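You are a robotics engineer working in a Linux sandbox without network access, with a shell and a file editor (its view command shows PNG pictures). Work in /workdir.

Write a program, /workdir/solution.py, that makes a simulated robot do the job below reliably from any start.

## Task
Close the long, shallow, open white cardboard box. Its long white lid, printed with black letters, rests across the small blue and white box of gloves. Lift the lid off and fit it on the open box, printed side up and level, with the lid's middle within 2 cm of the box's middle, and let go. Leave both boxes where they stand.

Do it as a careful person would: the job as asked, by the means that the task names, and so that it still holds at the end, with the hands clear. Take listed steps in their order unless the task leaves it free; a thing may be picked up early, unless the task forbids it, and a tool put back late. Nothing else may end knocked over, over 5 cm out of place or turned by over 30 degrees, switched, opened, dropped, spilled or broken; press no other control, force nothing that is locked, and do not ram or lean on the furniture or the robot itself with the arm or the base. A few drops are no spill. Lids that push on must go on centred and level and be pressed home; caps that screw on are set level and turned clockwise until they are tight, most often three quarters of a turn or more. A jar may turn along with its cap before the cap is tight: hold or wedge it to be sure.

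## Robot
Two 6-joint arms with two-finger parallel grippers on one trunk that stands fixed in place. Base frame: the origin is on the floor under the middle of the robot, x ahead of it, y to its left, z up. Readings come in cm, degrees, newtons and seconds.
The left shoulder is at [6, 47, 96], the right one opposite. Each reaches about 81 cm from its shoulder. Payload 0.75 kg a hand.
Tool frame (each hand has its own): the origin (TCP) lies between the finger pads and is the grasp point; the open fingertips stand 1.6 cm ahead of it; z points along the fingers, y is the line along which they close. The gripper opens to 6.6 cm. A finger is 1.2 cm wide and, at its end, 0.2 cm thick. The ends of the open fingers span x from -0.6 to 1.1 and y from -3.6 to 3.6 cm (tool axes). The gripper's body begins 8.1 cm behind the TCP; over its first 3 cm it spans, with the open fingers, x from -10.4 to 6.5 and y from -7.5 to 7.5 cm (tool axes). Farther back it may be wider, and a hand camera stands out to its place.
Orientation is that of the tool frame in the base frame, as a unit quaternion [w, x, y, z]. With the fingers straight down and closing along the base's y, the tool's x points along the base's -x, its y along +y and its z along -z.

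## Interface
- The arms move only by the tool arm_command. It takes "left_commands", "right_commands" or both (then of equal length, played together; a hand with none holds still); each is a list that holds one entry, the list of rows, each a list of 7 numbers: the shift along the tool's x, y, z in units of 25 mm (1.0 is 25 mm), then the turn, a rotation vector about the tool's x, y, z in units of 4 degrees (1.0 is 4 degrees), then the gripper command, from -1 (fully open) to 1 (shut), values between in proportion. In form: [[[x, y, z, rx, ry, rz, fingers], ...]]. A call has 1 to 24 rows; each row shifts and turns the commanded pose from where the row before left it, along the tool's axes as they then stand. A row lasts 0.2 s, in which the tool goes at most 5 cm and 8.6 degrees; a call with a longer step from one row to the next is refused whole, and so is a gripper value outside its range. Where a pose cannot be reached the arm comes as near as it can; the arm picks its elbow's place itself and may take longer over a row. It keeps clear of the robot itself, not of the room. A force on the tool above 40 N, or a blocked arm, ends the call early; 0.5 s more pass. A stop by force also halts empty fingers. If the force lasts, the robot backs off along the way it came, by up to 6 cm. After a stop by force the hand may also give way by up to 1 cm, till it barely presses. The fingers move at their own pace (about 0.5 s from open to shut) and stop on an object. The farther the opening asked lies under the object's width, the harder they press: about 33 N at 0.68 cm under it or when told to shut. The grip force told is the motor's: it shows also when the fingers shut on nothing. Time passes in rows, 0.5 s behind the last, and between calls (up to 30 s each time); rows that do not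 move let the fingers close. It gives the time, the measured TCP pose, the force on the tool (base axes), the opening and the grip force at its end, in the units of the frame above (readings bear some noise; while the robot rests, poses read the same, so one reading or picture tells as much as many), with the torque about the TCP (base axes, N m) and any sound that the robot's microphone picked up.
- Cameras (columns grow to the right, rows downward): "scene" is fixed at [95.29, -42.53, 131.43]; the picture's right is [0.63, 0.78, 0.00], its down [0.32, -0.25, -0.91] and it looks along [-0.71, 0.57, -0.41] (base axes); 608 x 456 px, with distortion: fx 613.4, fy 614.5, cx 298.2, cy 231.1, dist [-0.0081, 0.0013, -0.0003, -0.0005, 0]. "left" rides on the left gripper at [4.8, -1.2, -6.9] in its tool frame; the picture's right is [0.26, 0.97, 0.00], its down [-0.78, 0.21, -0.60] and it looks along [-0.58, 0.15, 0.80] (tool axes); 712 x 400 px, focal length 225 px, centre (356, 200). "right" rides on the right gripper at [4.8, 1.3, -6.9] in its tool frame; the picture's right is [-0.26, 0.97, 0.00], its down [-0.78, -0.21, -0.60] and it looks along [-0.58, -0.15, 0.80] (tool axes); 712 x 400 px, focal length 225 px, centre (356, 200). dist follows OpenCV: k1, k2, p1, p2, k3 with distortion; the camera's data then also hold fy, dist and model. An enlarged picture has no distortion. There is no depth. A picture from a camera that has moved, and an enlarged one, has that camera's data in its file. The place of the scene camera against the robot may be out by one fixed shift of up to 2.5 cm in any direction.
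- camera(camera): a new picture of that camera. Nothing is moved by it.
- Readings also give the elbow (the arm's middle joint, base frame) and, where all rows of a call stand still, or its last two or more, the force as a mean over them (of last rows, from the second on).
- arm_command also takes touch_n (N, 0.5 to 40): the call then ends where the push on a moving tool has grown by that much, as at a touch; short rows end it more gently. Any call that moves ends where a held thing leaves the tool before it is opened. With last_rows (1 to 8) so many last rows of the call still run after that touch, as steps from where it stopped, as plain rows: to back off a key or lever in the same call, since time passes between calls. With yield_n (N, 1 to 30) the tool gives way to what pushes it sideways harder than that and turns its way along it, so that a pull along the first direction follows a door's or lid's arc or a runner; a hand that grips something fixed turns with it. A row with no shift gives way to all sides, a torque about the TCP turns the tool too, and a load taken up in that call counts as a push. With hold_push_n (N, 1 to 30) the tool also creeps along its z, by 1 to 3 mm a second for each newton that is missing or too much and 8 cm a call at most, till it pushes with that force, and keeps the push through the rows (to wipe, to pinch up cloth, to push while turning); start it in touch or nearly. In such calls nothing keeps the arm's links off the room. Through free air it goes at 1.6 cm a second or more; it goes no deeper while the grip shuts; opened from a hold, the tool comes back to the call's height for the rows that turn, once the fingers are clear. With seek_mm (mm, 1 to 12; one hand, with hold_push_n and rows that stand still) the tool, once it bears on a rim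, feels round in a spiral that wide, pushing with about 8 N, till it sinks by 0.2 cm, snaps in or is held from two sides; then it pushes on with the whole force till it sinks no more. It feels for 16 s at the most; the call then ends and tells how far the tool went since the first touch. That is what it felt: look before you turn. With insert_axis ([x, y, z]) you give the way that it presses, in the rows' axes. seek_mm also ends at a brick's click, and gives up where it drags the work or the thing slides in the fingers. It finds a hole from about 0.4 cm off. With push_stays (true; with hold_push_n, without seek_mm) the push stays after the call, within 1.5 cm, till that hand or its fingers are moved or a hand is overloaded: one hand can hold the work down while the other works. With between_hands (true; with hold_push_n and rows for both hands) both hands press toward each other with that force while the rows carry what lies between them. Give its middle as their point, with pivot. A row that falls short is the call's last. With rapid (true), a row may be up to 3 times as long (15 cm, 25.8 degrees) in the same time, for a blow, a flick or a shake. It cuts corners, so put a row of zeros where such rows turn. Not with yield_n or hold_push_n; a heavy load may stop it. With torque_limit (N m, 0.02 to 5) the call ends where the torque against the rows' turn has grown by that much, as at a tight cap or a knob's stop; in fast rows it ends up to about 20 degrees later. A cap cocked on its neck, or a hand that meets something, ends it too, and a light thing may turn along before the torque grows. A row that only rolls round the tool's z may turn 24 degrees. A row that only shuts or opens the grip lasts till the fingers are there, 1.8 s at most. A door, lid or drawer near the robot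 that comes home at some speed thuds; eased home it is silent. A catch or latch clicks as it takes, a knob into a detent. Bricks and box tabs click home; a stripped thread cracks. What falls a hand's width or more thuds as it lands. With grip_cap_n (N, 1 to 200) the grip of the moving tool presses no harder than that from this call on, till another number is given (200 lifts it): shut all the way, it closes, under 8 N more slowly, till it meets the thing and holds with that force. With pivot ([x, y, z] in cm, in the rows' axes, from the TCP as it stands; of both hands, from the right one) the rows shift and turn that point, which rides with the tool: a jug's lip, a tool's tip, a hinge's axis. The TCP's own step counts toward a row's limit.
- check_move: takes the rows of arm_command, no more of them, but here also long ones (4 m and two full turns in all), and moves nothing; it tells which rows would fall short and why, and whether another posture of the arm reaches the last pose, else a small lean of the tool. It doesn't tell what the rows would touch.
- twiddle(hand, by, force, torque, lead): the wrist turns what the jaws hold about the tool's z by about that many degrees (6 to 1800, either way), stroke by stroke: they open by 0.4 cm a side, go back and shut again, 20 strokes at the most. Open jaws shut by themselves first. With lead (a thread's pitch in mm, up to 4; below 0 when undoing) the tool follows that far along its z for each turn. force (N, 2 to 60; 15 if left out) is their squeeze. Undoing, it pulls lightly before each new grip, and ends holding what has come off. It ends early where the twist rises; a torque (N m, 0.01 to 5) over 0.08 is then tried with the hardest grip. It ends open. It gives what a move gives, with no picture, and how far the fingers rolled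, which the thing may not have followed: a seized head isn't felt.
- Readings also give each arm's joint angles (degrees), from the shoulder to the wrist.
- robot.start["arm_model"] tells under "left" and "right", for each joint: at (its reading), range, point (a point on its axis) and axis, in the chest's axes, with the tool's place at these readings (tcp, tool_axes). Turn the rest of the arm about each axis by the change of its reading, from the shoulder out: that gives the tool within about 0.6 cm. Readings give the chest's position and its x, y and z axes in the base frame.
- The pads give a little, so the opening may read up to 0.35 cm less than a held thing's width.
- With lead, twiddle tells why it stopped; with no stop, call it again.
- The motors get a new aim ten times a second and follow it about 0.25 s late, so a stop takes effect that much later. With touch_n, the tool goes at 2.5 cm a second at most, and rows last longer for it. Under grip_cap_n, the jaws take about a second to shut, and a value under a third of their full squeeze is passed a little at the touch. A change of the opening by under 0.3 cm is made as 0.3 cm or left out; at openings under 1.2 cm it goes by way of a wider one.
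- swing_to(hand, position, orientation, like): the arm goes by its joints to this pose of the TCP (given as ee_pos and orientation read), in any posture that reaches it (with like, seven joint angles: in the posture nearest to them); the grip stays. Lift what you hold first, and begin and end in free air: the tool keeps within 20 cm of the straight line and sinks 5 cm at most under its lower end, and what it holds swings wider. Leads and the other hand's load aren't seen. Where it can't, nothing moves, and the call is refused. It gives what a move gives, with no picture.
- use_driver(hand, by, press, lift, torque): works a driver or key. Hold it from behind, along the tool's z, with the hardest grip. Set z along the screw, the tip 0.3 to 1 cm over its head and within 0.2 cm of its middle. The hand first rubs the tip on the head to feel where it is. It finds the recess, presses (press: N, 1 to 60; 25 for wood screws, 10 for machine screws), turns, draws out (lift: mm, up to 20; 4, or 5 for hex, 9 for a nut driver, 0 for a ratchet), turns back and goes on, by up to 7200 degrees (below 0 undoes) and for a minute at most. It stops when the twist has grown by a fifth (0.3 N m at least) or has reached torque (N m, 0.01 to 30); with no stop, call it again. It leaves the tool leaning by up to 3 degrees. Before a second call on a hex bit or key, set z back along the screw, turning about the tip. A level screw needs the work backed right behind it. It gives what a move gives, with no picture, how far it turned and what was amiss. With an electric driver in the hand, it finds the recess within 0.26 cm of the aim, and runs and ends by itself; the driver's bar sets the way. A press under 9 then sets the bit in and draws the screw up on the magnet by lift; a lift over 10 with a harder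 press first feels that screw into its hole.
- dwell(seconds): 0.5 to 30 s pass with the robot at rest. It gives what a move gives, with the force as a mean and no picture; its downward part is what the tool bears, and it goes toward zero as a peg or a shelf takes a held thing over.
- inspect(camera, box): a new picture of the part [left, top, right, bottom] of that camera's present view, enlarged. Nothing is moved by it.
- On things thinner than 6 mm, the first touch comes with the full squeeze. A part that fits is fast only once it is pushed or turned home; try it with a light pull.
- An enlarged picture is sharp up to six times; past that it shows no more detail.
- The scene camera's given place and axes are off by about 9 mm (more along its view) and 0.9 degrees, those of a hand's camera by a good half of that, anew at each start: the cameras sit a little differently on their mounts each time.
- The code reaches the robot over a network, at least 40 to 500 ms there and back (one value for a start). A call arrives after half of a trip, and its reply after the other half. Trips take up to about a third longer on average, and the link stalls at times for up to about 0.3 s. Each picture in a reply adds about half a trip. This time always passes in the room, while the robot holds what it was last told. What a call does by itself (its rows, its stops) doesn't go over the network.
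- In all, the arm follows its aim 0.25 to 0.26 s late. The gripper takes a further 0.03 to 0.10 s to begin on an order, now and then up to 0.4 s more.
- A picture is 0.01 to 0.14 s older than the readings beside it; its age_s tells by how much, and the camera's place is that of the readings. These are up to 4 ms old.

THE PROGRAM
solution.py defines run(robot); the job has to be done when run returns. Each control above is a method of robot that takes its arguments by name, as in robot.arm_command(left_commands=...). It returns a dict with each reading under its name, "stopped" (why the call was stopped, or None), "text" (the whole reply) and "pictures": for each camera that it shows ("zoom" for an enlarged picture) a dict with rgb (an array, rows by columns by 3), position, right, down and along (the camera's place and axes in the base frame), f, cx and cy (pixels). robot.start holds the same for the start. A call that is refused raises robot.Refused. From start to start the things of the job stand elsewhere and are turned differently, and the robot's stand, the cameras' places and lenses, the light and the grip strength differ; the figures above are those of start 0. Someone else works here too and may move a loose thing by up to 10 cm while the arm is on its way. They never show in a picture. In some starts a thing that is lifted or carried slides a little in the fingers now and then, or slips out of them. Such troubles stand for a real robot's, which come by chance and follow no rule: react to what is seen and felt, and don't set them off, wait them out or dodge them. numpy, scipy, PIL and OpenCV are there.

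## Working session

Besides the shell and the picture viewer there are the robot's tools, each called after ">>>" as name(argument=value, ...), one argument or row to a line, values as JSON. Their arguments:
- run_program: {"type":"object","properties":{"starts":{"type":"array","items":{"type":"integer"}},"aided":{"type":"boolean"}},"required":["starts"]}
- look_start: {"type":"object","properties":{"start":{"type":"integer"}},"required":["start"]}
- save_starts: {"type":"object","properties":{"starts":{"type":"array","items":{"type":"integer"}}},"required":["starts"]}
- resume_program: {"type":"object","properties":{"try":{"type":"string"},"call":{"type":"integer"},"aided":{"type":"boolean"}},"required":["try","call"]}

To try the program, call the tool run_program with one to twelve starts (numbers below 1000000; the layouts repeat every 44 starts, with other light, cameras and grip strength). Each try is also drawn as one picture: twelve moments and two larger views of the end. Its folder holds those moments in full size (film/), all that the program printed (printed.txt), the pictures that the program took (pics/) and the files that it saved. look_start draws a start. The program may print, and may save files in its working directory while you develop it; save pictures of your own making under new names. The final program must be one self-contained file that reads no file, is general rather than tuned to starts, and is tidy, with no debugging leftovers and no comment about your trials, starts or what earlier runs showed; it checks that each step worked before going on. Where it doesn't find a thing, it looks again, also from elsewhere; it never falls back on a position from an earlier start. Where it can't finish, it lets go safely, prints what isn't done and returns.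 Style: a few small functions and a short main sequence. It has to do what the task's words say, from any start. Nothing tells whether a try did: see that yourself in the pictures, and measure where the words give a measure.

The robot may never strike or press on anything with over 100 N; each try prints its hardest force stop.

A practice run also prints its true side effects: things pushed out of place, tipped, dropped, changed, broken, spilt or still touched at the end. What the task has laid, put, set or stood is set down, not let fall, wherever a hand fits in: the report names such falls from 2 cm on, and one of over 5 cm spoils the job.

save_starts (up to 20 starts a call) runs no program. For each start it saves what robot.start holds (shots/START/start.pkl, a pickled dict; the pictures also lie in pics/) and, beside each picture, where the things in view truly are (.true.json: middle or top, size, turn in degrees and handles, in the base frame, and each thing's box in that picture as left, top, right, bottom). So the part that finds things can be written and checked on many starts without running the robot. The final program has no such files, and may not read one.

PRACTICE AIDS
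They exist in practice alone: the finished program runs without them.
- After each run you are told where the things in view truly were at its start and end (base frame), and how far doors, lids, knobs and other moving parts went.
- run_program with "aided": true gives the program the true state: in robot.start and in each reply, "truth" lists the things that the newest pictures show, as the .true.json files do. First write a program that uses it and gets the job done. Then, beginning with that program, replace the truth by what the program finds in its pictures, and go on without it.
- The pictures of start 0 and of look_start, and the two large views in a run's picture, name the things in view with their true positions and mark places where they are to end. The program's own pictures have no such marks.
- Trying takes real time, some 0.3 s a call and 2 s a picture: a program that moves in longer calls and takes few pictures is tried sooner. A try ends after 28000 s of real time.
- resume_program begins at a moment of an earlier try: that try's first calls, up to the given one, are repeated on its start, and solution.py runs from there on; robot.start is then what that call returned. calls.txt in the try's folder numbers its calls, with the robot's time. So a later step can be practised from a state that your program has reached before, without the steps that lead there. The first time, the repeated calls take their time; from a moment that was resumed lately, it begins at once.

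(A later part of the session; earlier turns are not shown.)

View /workdir/pics/sheet0.png

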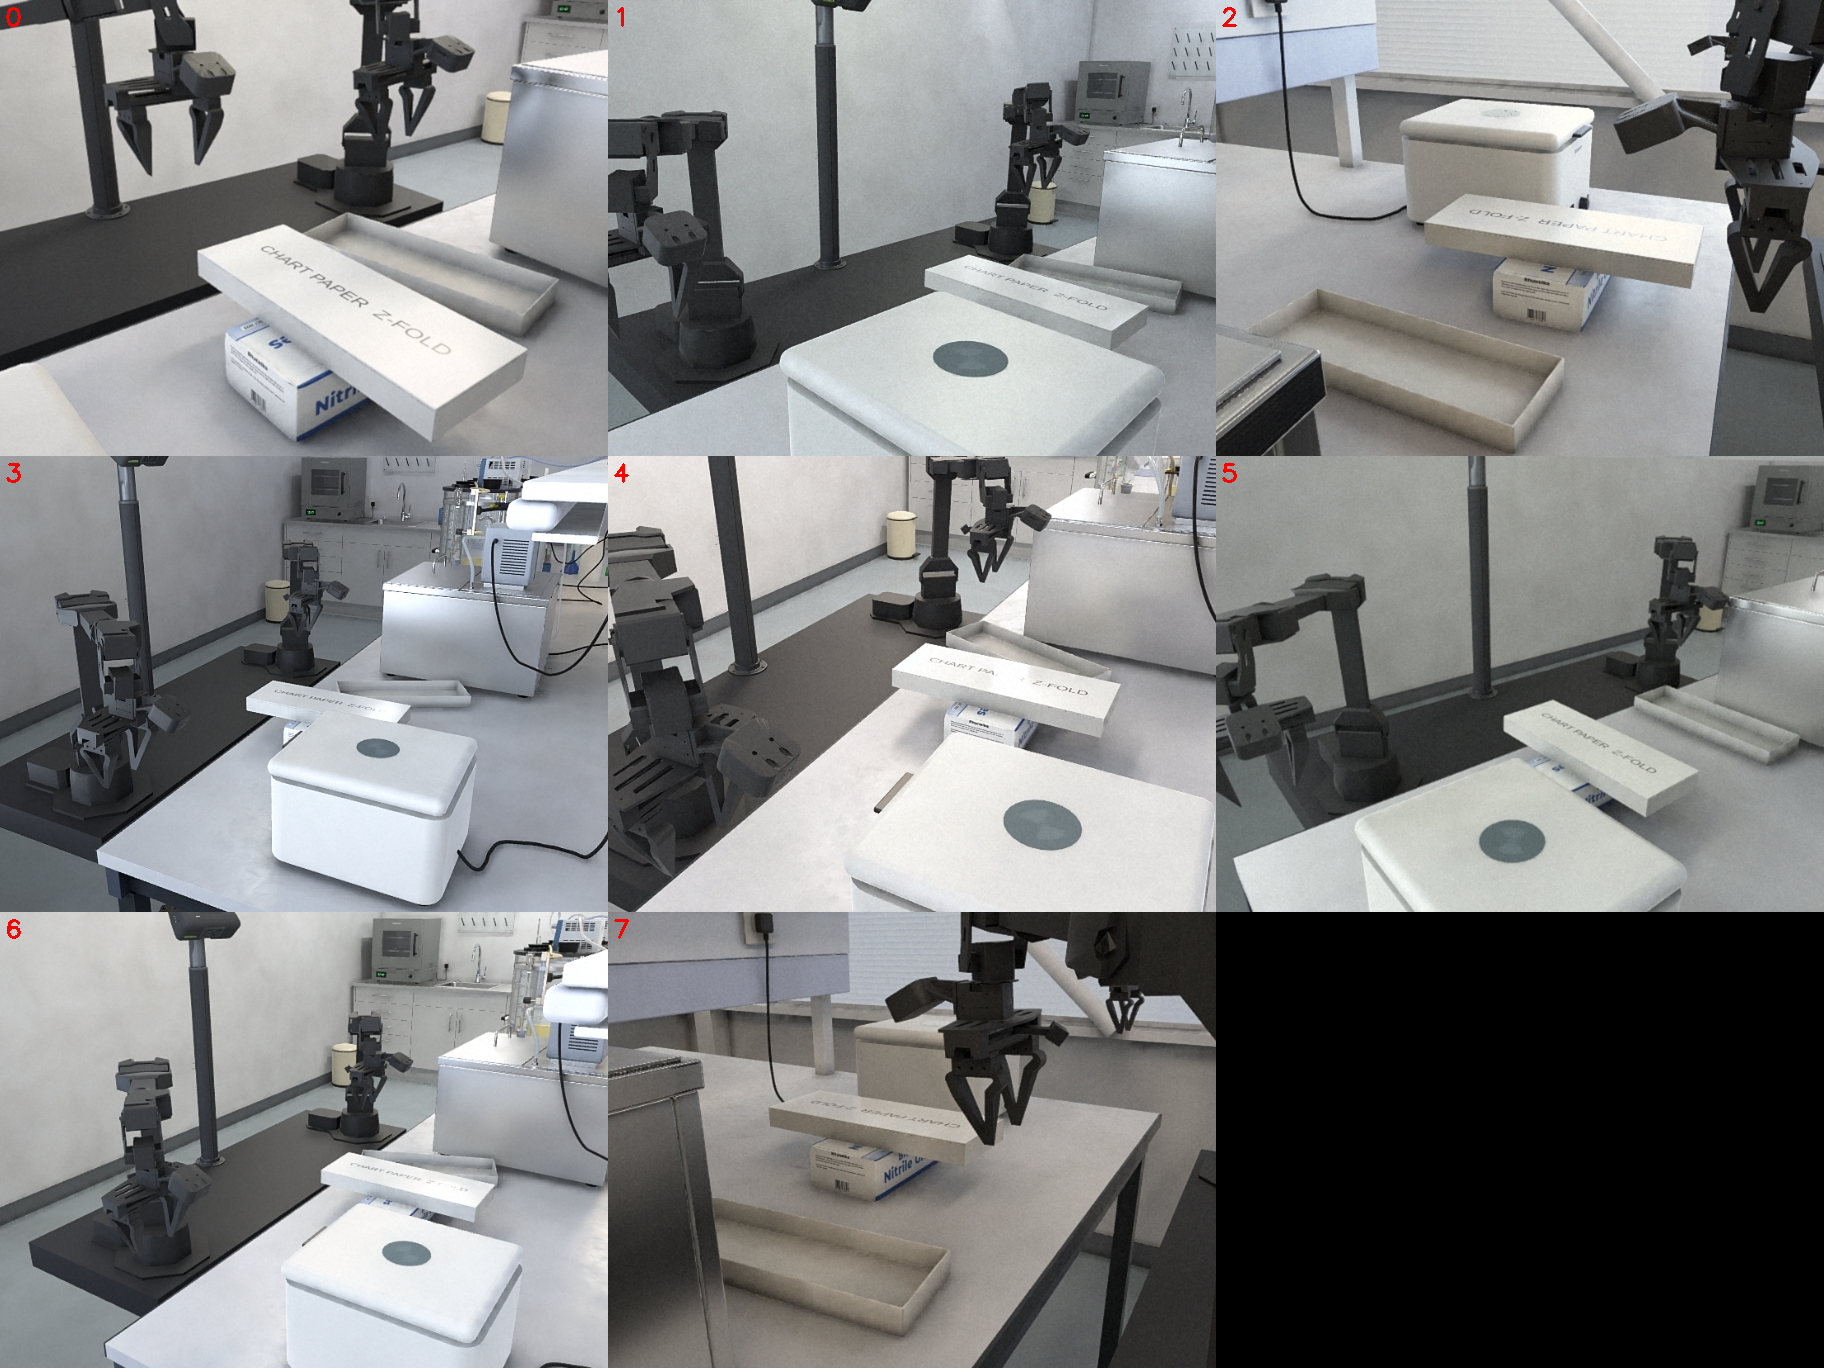

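View /workdir/pics/sheet8.png

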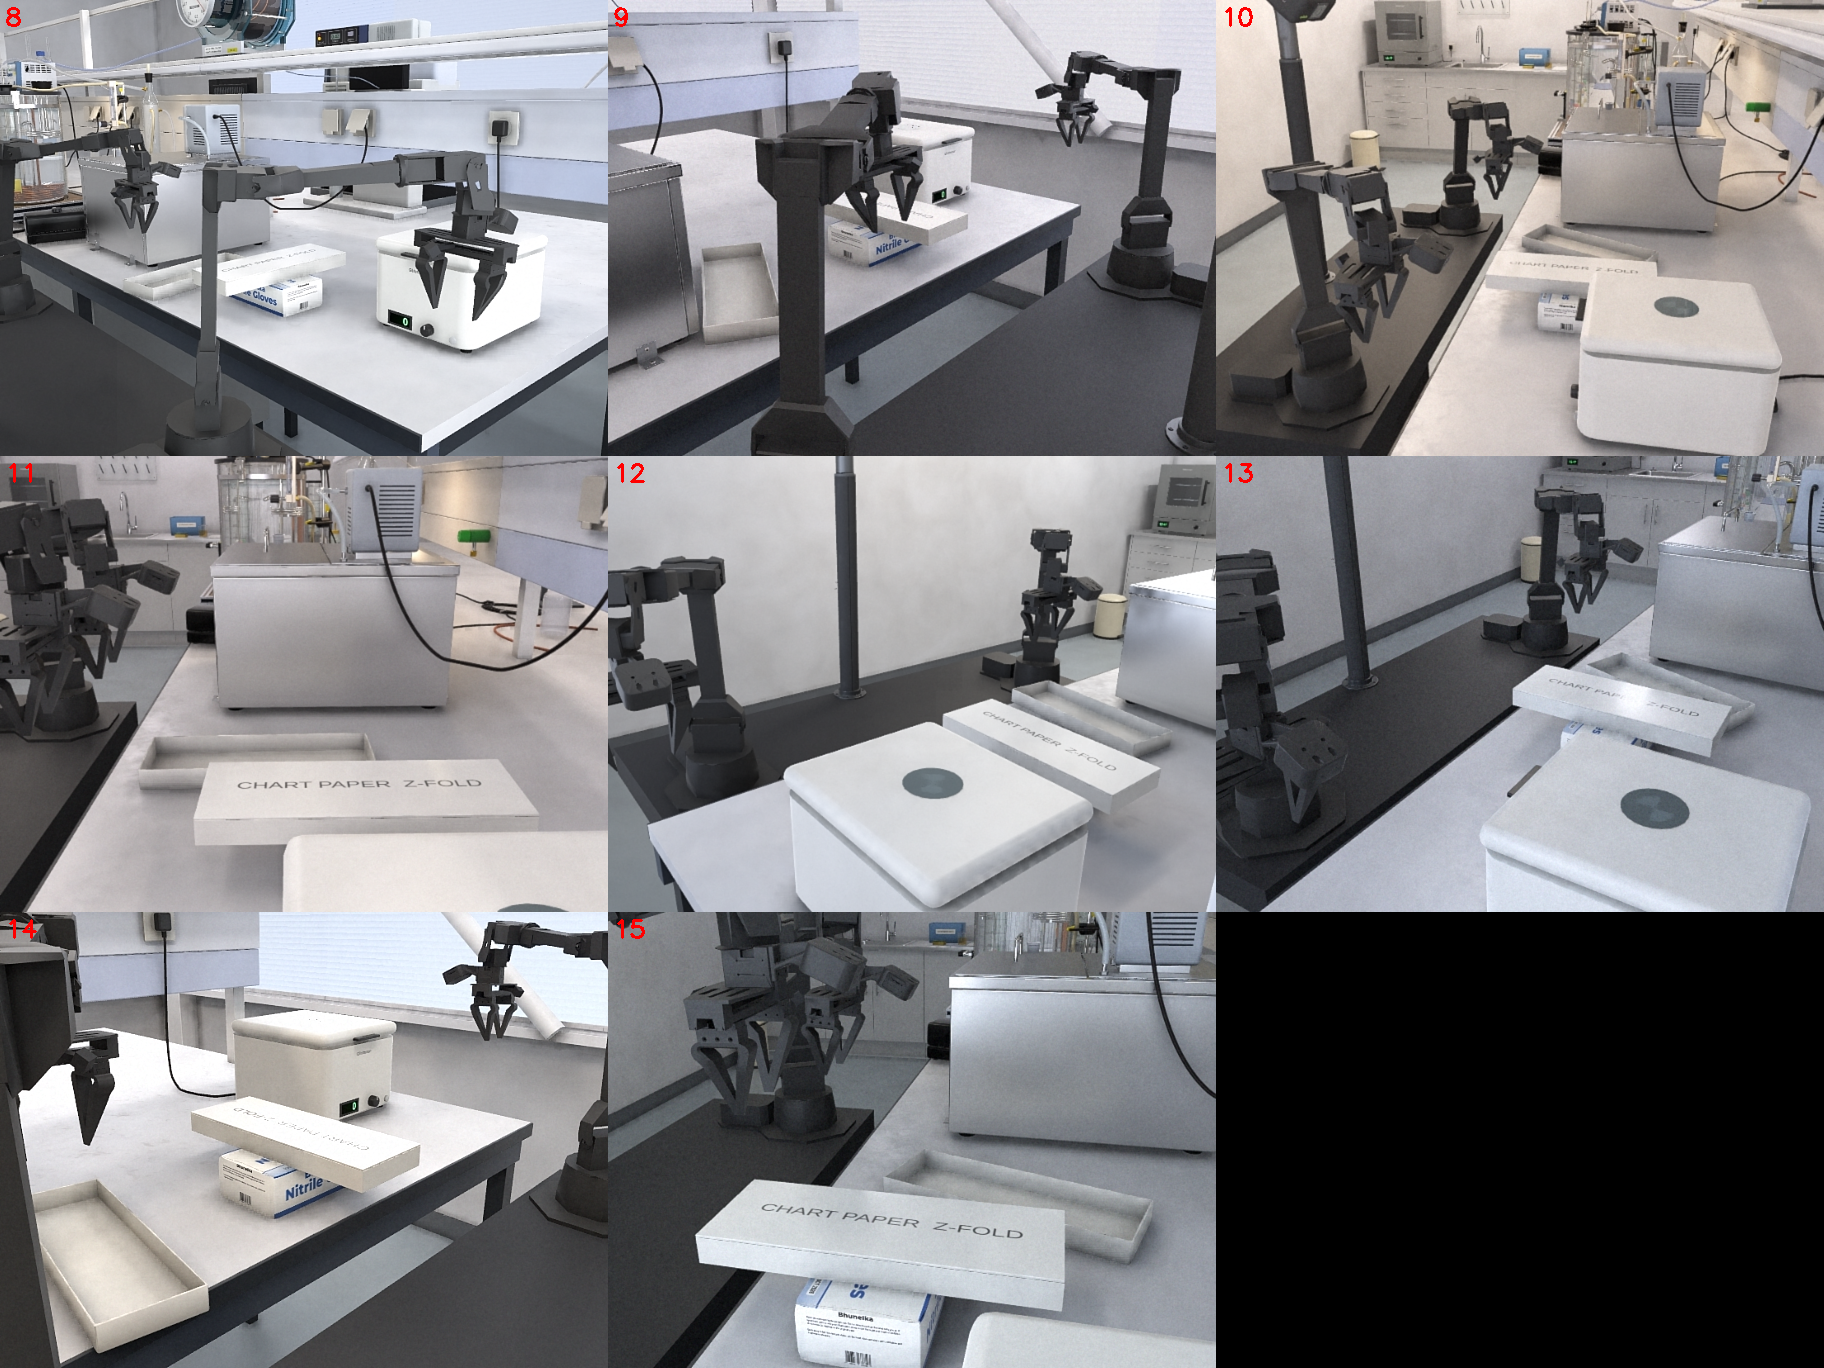

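View /workdir/pics/sheet16.png

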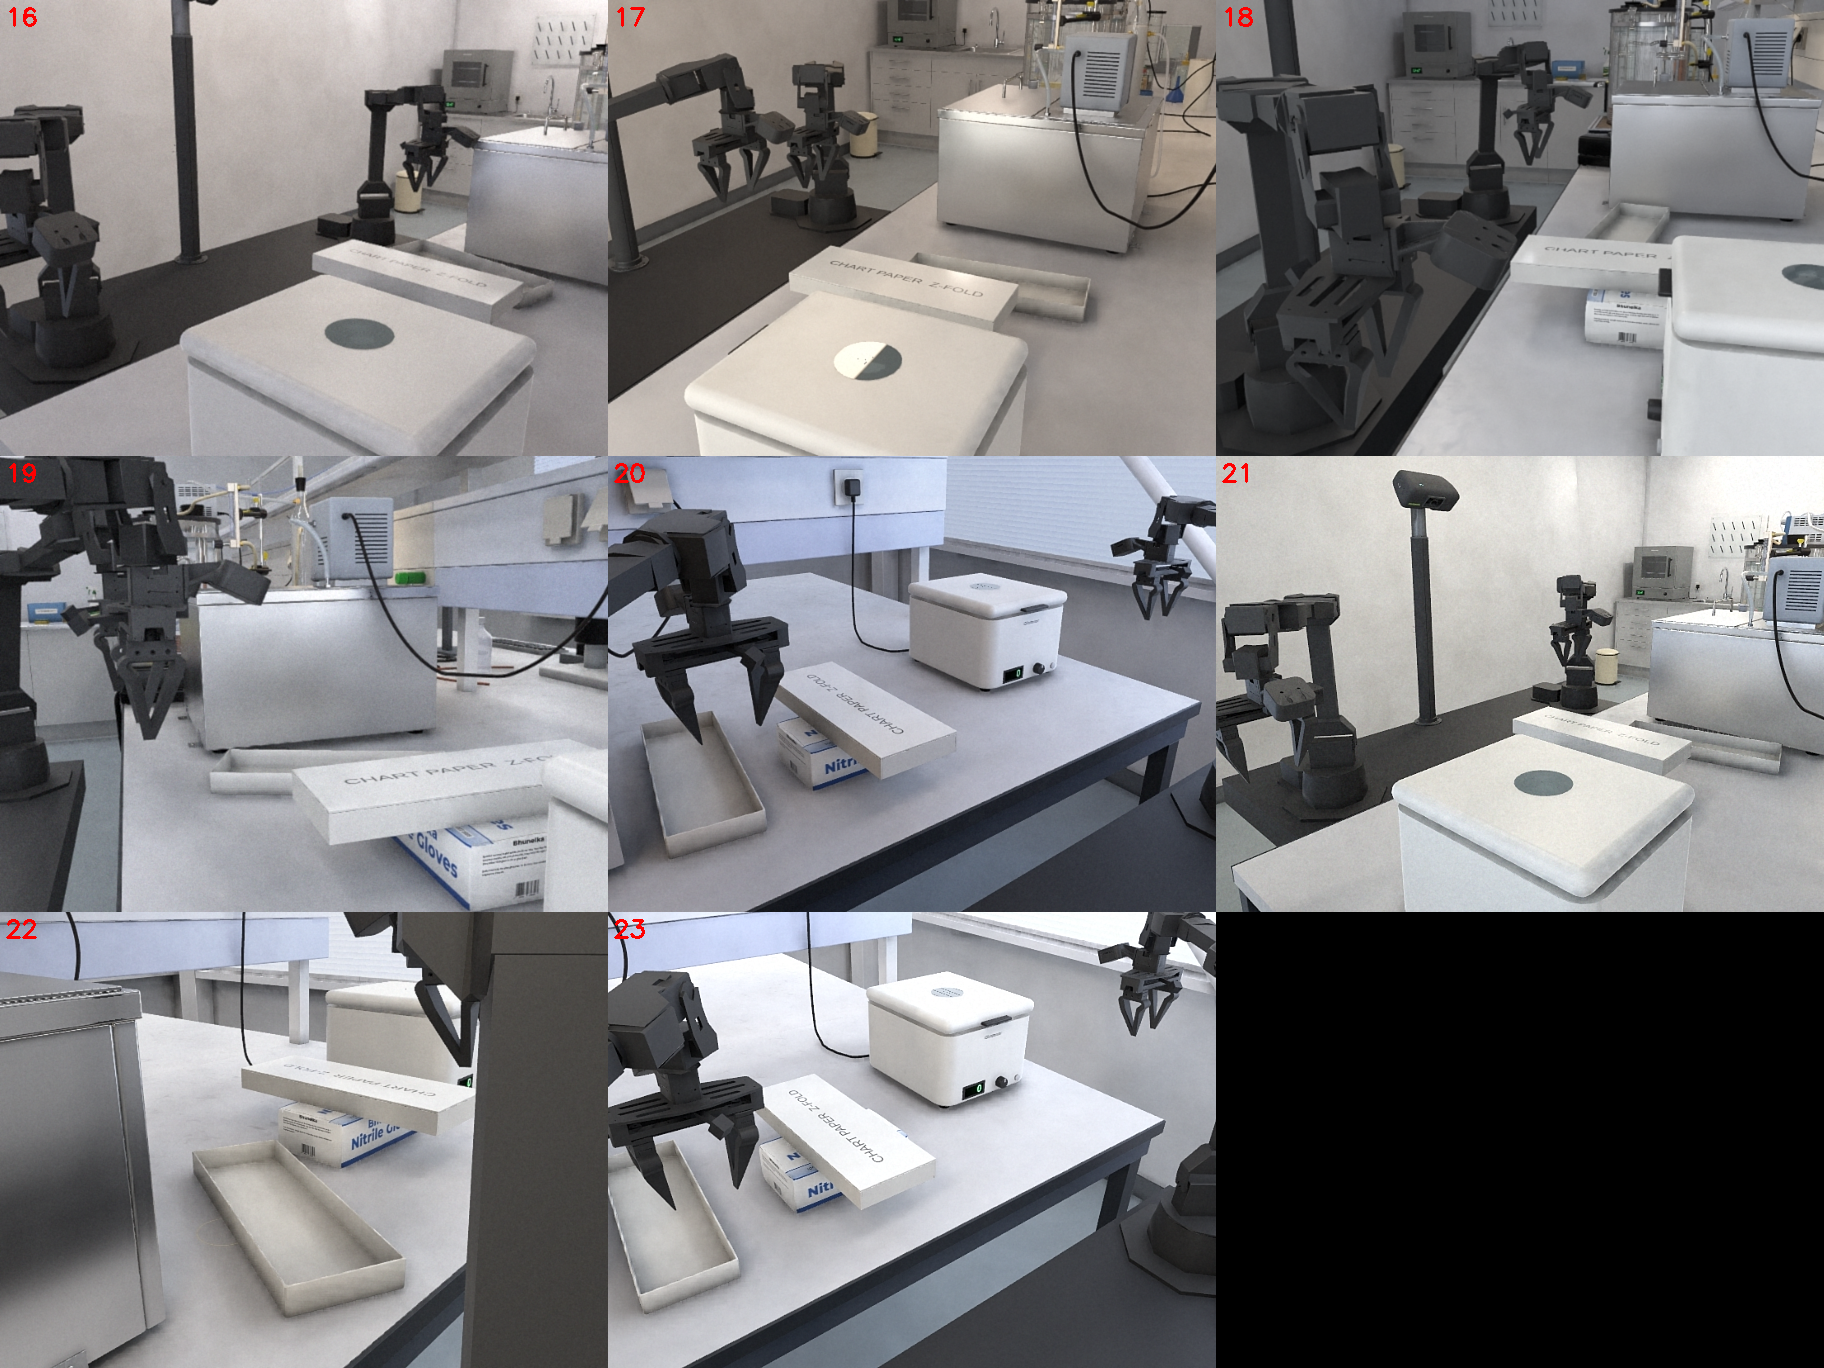

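View /workdir/pics/sheet24.png

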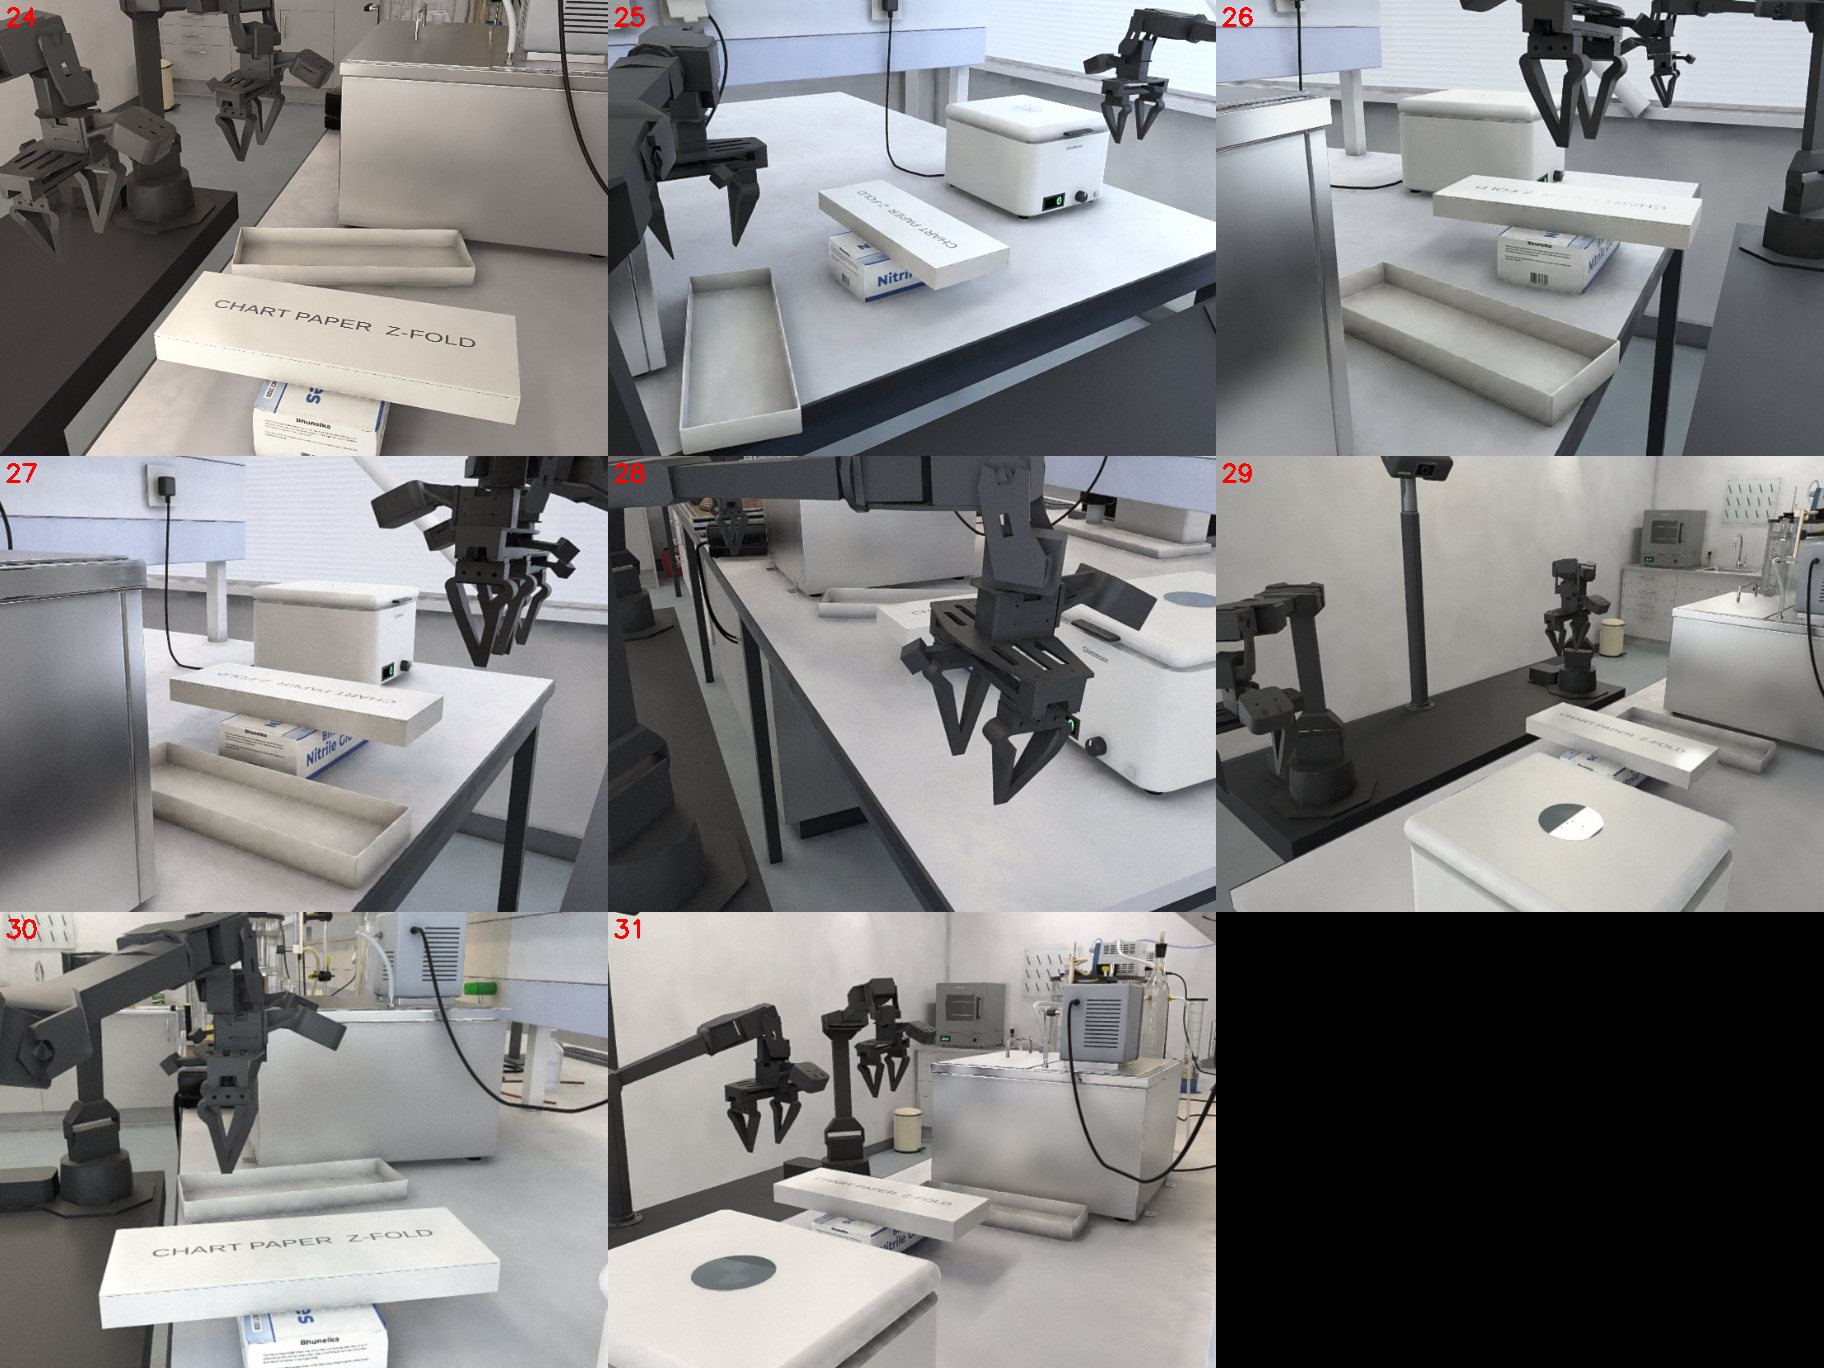

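```bash
cd /workdir; cat > solution.py <<'E'
import numpy as np, time, cv2
from scipy.spatial.transform import Rotation as Rot
def pose(r,h):
    q=r[h+'_orientation']; return np.array(r[h+'_ee_pos']), Rot.from_quat([*q[1:],q[0]]).as_matrix()
def show(tag,r,h='left'):
    p,R=pose(r,h); print(tag,r['time_s'],p,np.round(Rot.from_matrix(R).as_euler('xyz',degrees=True),2),r[h+'_contact_force'],r[h+'_width'],r[h+'_joint angles'],r['stopped'],list(r.get('pictures',{})))
def run(robot):
    r=robot.start; show('start',r)
    print(r.keys()); print(r.get('truth'))
    t=time.time()
    z=robot.inspect(camera='scene',box=[80,0,280,190]); print(z['text']); print({k:(v if k!='rgb' else v.shape) for k,v in z['pictures']['zoom'].items()})
    z=robot.inspect(camera='left',box=[150,0,450,300]); print(z['text']); print({k:(v if k!='rgb' else v.shape) for k,v in z['pictures']['zoom'].items()})
    z=robot.inspect(camera='left',box=[0,0,712,400]); print({k:(v if k!='rgb' else v.shape) for k,v in z['pictures']['zoom'].items()})
    for i in range(3):
        r=robot.arm_command(left_commands=[[[0,0,0,0,0,0,-1]]*2]); show('zero',r)
    print(r['text']); print(r.keys())
    r=robot.arm_command(left_commands=[[[0,0,-1,0,0,0,-1]]*2]); show('up5',r)
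    r=robot.arm_command(left_commands=[[[0,0,0,0,0,0,-1]]*2]); show('zero',r)
    for i in range(5):
        r=robot.arm_command(left_commands=[[[0,-0.08,0,0,0,0,-1]]]); show('y-2mm',r)
    for i in range(5):
        r=robot.arm_command(left_commands=[[[0,0.08,0,0,0,0,-1]]]); show('y+2mm',r)
    c=robot.check_move(left_commands=[[[0,-30,0,0,0,0,-1]]]); print(c)
    R=Rot.from_euler('x',-70,degrees=True).as_matrix()@np.diag([-1.,1,-1])
    q=Rot.from_matrix(R).as_quat()
    r=robot.swing_to(hand='left',position=[30,12,112],orientation=[q[3],*q[:3]]); show('swing',r); print(r['text'])
    r=robot.arm_command(left_commands=[[[0,0,0,0,0,0,0]]*2]); show('zero',r)
    r=robot.camera(camera='scene'); print(r['text'], r.keys())
    print('wall',time.time()-t)
E
```

```text
(no output)
```

>>> run_program(
  starts=[0],
  aided=true,
)

```text
start 0: the program ran to its end; ended at 16 s after 22 calls; force stops 0; side effects: none; picture: runs/004_start0/film.png
truly, at the start (base frame, cm): chart paper box lid middle [54.0, -5.1, 98.2], turned 0.0 degrees; chart paper box middle [44.8, 19.5, 91.6], turned -170.0 degrees; box of nitrile gloves middle [54.0, -5.1, 93.3], turned -90.0 degrees; steel bath lid middle [56.5, 56.0, 120.7], turned -90.0 degrees
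truly, at the end (base frame, cm): chart paper box lid middle [54.0, -5.1, 98.2], turned 0.0 degrees; chart paper box middle [44.8, 19.5, 91.6], turned -170.0 degrees; box of nitrile gloves middle [54.0, -5.1, 93.3], turned -90.0 degrees
6.59 [40.2, 5.9, 0.0, 67.5, 0.0, 107.2, 40.1] None []
y+2mm 11.2 [ 34.73  22.85 113.82] [179.66  -0.34 179.89] [7.7, -7.6, 9.9] 6.59 [40.1, 5.9, 0.0, 67.5, 0.0, 107.2, 39.9] None []
y+2mm 12.0 [ 34.76  23.   113.61] [179.43  -0.8  179.89] [6.8, -6.4, 8.7] 6.59 [39.8, 5.9, 0.0, 68.0, 0.0, 107.2, 39.7] None []
y+2mm 12.7 [ 34.84  23.17 113.44] [ 179.2    -1.03 -179.99] [11.1, -10.3, 10.4] 6.59 [39.5, 5.9, 0.0, 68.3, 0.0, 107.1, 39.5] None []
{'stopped': None, 'text': 'left hand would fall short: row 1 (row 1: joint 5 at its end (1 is at the shoulder); short by 61.1 cm and 0.0 degrees; no clear posture reaches the last pose from here)', 'left hand would fall short': 'row 1 (row 1: joint 5 at its end (1 is at the shoulder); short by 61.1 cm and 0.0 degrees; no clear posture reaches the last pose from here)', 'truth': [{'name': 'chart paper box lid', 'centre': [54.0, -5.1, 98.2], 'size': [35.8, 13.0, 3.3], 'yaw': 0.0, 'tilt': 0, 'foot_top_z': [96.6, 99.9]}, {'name': 'chart paper box', 'centre': [44.8, 19.5, 91.6], 'size': [35.0, 12.2, 3.2], 'yaw': -170.0, 'tilt': 0, 'foot_top_z': [90.0, 93.2]}, {'name': 'box of nitrile gloves', 'centre': [54.0, -5.1, 93.3], 'size': [21.5, 12.2, 6.6], 'yaw': -90.0, 'tilt': 0, 'foot_top_z': [90.0, 96.6]}, {'name': 'steel bath lid', 'centre': [56.5, 56.0, 120.7], 'size': [40.8, 20.7, 4.9], 'yaw': -90.0, 'tilt': 0, 'foot_top_z': [118.3, 123.2], 'handles': [[54.5, 62.6, 122.7]]}], 'pictures': {}}
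swing 15.0 [ 30.22  11.72 110.81] [-111.34   -1.11  179.38] [12.5, -8.4, 2.8] 6.59 [34.1, -9.5, 0.0, 115.9, 75.3, 53.9, -4.0] None []
time_s: 15.0
left_ee_pos: [30.22, 11.72, 110.81]
left_orientation: [-0.011, -0.001, 0.826, -0.564]
left_contact_force: [12.5, -8.4, 2.8]
left_torque: [0.06, 0.08, -0.4]
left_width: 6.59
left_finger_force: 0.1
left_joint angles: [34.1, -9.5, 0.0, 115.9, 75.3, 53.9, -4.0]
left_elbow: [6.8, 46.5, 126.61]
right_ee_pos: [27.48, -9.28, 108.81]
right_orientation: [-0.002, 0.0, 1.0, -0.005]
right_contact_force: [-1.9, -3.7, -3.0]
right_torque: [0.25, 0.01, 0.01]
right_width: 6.59
right_finger_force: 0.1
right_joint angles: [60.4, 16.4, 0.0, 62.7, -0.1, 101.5, 60.3]
right_elbow: [12.99, -34.72, 123.12]
chest position: [0.0, -0.0, 96.0]
chest axes: [[1.0, 0.0, 0.0], [0.0, 1.0, 0.0], [0.0, 0.0, 1.0]]
zero 16.1 [ 30.27  11.73 110.85] [-111.09   -1.3   179.66] [11.2, -7.7, 2.0] 3.3 [34.1, -9.5, 0.0, 116.0, 75.6, 53.8, -4.1] None []
taken dict_keys(['stopped', 'text', 'taken', 'truth', 'pictures'])
wall 19.034138202667236
```

```bash
cd /workdir; ls -R runs/004_start0; cut -c1-400 runs/004_start0/printed.txt | head -70; cat runs/004_start0/calls.txt
```

```text
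runs/004_start0:
calls.txt
film
film.png
pics
printed.txt
solution.py

runs/004_start0/film:
00_0s.png
01_0s.png
02_5s.png
03_5s.png
04_11s.png
05_11s.png
06_16s.png
07_16s.png
08_16s.png
09_16s.png
10_16s.png
11_16s.png

runs/004_start0/pics:
000_left.json
000_left.png
000_right.json
000_right.png
000_scene.json
000_scene.png
001_zoom.json
001_zoom.png
002_zoom.json
002_zoom.png
003_zoom.json
003_zoom.png
025_scene.json
025_scene.png
start 0.0 [ 34.67  23.46 108.67] [ 179.54   -0.46 -180.  ] [-0.5, -0.6, -0.1] 6.59 [39.4, 3.0, 0.0, 81.3, 0.0, 96.5, 39.3] None ['scene', 'right', 'left']
dict_keys(['stopped', 'text', 'time_s', 'left_ee_pos', 'left_orientation', 'left_contact_force', 'left_torque', 'left_width', 'left_finger_force', 'left_joint angles', 'left_elbow', 'right_ee_pos', 'right_orientation', 'right_contact_force', 'right_torque', 'right_width', 'right_finger_force', 'right_joint angles', 'right_elbow', 'chest position', 'chest axes', 'truth', 'pictures', 'arm_model'])
[{'name': 'chart paper box lid', 'centre': [54.0, -5.1, 98.2], 'size': [35.8, 13.0, 3.3], 'yaw': 0.0, 'tilt': 0, 'foot_top_z': [96.6, 99.9]}, {'name': 'chart paper box', 'centre': [44.8, 19.5, 91.6], 'size': [35.0, 12.2, 3.2], 'yaw': -170.0, 'tilt': 0, 'foot_top_z': [90.0, 93.2]}, {'name': 'box of nitrile gloves', 'centre': [54.0, -5.1, 93.3], 'size': [21.5, 12.2, 6.6], 'yaw': -90.0, 'tilt': 0, 'f
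2.39 times; it has an f, cx and cy of its own
{'position': array([ 95.29, -42.53, 131.43]), 'right': array([0.6279, 0.7783, 0.    ]), 'down': array([ 0.3156, -0.2546, -0.9141]), 'along': array([-0.7114,  0.574 , -0.4055]), 'f': 1467.5, 'cx': 586.9, 'cy': 552.5, 'age_s': 0.104, 'rgb': (454, 608, 3)}
1.33 times; it has an f, cx and cy of its own
{'position': array([ 29.86,  22.21, 115.55]), 'right': array([-0.2553,  0.9668,  0.0102]), 'down': array([0.7824, 0.2004, 0.5896]), 'along': array([ 0.568 ,  0.1585, -0.8076]), 'f': 300.2, 'cx': 430.7, 'cy': 266.7, 'age_s': 0.035, 'rgb': (400, 712, 3)}
{'position': array([ 29.86,  22.21, 115.55]), 'right': array([-0.2553,  0.9668,  0.0102]), 'down': array([0.7824, 0.2003, 0.5896]), 'along': array([ 0.568 ,  0.1585, -0.8076]), 'f': 225.2, 'cx': 356.0, 'cy': 200.0, 'age_s': 0.048, 'rgb': (400, 712, 3)}
zero 1.2 [ 34.66  23.47 108.67] [ 179.66   -0.46 -180.  ] [-2.4, 2.3, -1.2] 6.59 [39.4, 3.0, 0.0, 81.3, 0.0, 96.5, 39.3] None []
zero 2.4 [ 34.67  23.46 108.67] [ 179.66   -0.46 -180.  ] [-1.1, 2.0, -0.9] 6.59 [39.4, 3.0, 0.0, 81.3, 0.0, 96.5, 39.3] None []
zero 3.3 [ 34.67  23.46 108.67] [ 179.66   -0.46 -180.  ] [-1.4, 1.3, -2.1] 6.59 [39.4, 3.0, 0.0, 81.3, 0.0, 96.5, 39.3] None []
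time_s: 3.3
left_ee_pos: [34.67, 23.46, 108.67]
left_orientation: [-0.004, 0.0, 1.0, 0.003]
left_contact_force: [-1.4, 1.3, -2.1]
left_mean force: [-1.5, 1.19, -1.27]
left_torque: [0.02, -0.05, 0.0]
left_width: 6.59
left_finger_force: 0.0
left_joint angles: [39.4, 3.0, 0.0, 81.3, 0.0, 96.5, 39.3]
left_elbow: [11.79, 42.19, 125.71]
right_ee_pos: [27.49, -9.33, 108.74]
right_orientation: [-0.003, 0.0, 1.0, -0.005]
right_contact_force: [-4.4, -8.9, -6.4]
right_mean force: [-4.96, -9.64, -7.58]
right_torque: [0.39, -0.12, 0.05]
right_width: 6.59
right_finger_force: 0.0
right_joint angles: [60.3, 16.3, 0.0, 62.9, 0.0, 101.4, 60.3]
right_elbow: [12.99, -34.72, 123.12]
left joints allow a turn about the tool's z of: [210.0, -130.0]
chest position: [0.0, -0.0, 96.0]
chest axes: [[1.0, 0.0, 0.0], [0.0, 1.0, 0.0], [0.0, 0.0, 1.0]]
dict_keys(['stopped', 'text', 'time_s', 'left_ee_pos', 'left_orientation', 'left_contact_force', 'left_mean force', 'left_torque', 'left_width', 'left_finger_force', 'left_joint angles', 'left_elbow', 'right_ee_pos', 'right_orientation', 'right_contact_force', 'right_mean force', 'right_torque', 'right_width', 'right_finger_force', 'right_joint angles', 'right_elbow', "left joints allow a turn abo
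up5 4.2 [ 34.46  23.6  113.75] [ 179.66   -0.46 -180.  ] [-11.7, 9.8, -13.0] 6.59 [39.4, 4.3, 0.0, 69.8, 0.0, 106.4, 39.3] None []
zero 5.2 [ 34.48  23.59 113.84] [ 179.66   -0.34 -180.  ] [-12.2, 10.9, -13.6] 6.59 [39.4, 4.3, 0.0, 69.5, 0.0, 106.6, 39.3] None []
y-2mm 5.9 [ 34.52  23.39 113.82] [179.66  -0.34 179.89] [-12.2, 11.2, -13.7] 6.59 [39.6, 4.7, 0.0, 69.1, 0.0, 106.7, 39.5] None []
y-2mm 6.7 [ 34.54  23.2  113.79] [179.66  -0.34 179.89] [-13.1, 11.2, -14.1] 6.59 [39.8, 5.0, 0.0, 68.7, 0.0, 106.8, 39.7] None []
y-2mm 7.4 [ 34.58  23.01 113.75] [179.66  -0.34 179.89] [-12.7, 11.4, -14.2] 6.59 [40.0, 5.3, 0.0, 68.4, 0.0, 106.8, 39.9] None []
y-2mm 8.2 [ 34.62  22.84 113.79] [179.66  -0.34 179.89] [-11.4, 11.1, -14.7] 6.59 [40.2, 5.7, 0.0, 67.8, 0.0, 107.0, 40.1] None []
y-2mm 9.0 [ 34.6   22.69 113.82] [179.66  -0.34 179.89] [-12.9, 11.3, -14.6] 6.59 [40.3, 5.8, 0.0, 67.7, 0.0, 107.1, 40.2] None []
y+2mm 9.8 [ 34.62  22.68 113.88] [179.66  -0.34 179.89] [-7.7, 7.1, -7.4] 6.59 [40.3, 5.8, 0.0, 67.5, 0.0, 107.2, 40.2] None []
y+2mm 10.5 [ 34.68  22.73 113.87] [179.66  -0.34 179.89] [-2.5, 0.9, -2.0] 6.59 [40.2, 5.9, 0.0, 67.5, 0.0, 107.2, 40.1] None []
y+2mm 11.2 [ 34.73  22.85 113.82] [179.66  -0.34 179.89] [7.7, -7.6, 9.9] 6.59 [40.1, 5.9, 0.0, 67.5, 0.0, 107.2, 39.9] None []
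y+2mm 12.0 [ 34.76  23.   113.61] [179.43  -0.8  179.89] [6.8, -6.4, 8.7] 6.59 [39.8, 5.9, 0.0, 68.0, 0.0, 107.2, 39.7] None []
y+2mm 12.7 [ 34.84  23.17 113.44] [ 179.2    -1.03 -179.99] [11.1, -10.3, 10.4] 6.59 [39.5, 5.9, 0.0, 68.3, 0.0, 107.1, 39.5] None []
{'stopped': None, 'text': 'left hand would fall short: row 1 (row 1: joint 5 at its end (1 is at the shoulder); short by 61.1 cm and 0.0 degrees; no clear posture reaches the last pose from here)', 'left hand would fall short': 'row 1 (row 1: joint 5 at its end (1 is at the shoulder); short by 61.1 cm and 0.0 degrees; no clear posture reaches the last pose from here)', 'truth': [{'name': 'chart pa
swing 15.0 [ 30.22  11.72 110.81] [-111.34   -1.11  179.38] [12.5, -8.4, 2.8] 6.59 [34.1, -9.5, 0.0, 115.9, 75.3, 53.9, -4.0] None []
time_s: 15.0
left_ee_pos: [30.22, 11.72, 110.81]
left_orientation: [-0.011, -0.001, 0.826, -0.564]
left_contact_force: [12.5, -8.4, 2.8]
left_torque: [0.06, 0.08, -0.4]
left_width: 6.59
left_finger_force: 0.1
left_joint angles: [34.1, -9.5, 0.0, 115.9, 75.3, 53.9, -4.0]
left_elbow: [6.8, 46.5, 126.61]
right_ee_pos: [27.48, -9.28, 108.81]
right_orientation: [-0.002, 0.0, 1.0, -0.005]
right_contact_force: [-1.9, -3.7, -3.0]
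right_torque: [0.25, 0.01, 0.01]
right_width: 6.59
right_finger_force: 0.1
right_joint angles: [60.4, 16.4, 0.0, 62.7, -0.1, 101.5, 60.3]
right_elbow: [12.99, -34.72, 123.12]
chest position: [0.0, -0.0, 96.0]
chest axes: [[1.0, 0.0, 0.0], [0.0, 1.0, 0.0], [0.0, 0.0, 1.0]]
zero 16.1 [ 30.27  11.73 110.85] [-111.09   -1.3   179.66] [11.2, -7.7, 2.0] 3.3 [34.1, -9.5, 0.0, 116.0, 75.6, 53.8, -4.1] None []
taken dict_keys(['stopped', 'text', 'taken', 'truth', 'pictures'])
wall 19.034138202667236
1 0.1 s inspect
2 0.1 s inspect
3 0.2 s inspect
4 1.2 s arm_command
5 2.4 s arm_command
6 3.3 s arm_command
7 4.2 s arm_command
8 5.2 s arm_command
9 5.9 s arm_command
10 6.7 s arm_command
11 7.4 s arm_command
12 8.2 s arm_command
13 9.0 s arm_command
14 9.8 s arm_command
15 10.5 s arm_command
16 11.2 s arm_command
17 12.0 s arm_command
18 12.7 s arm_command
19 12.8 s check_move
20 15.0 s swing_to
21 16.1 s arm_command
22 16.2 s camera
```

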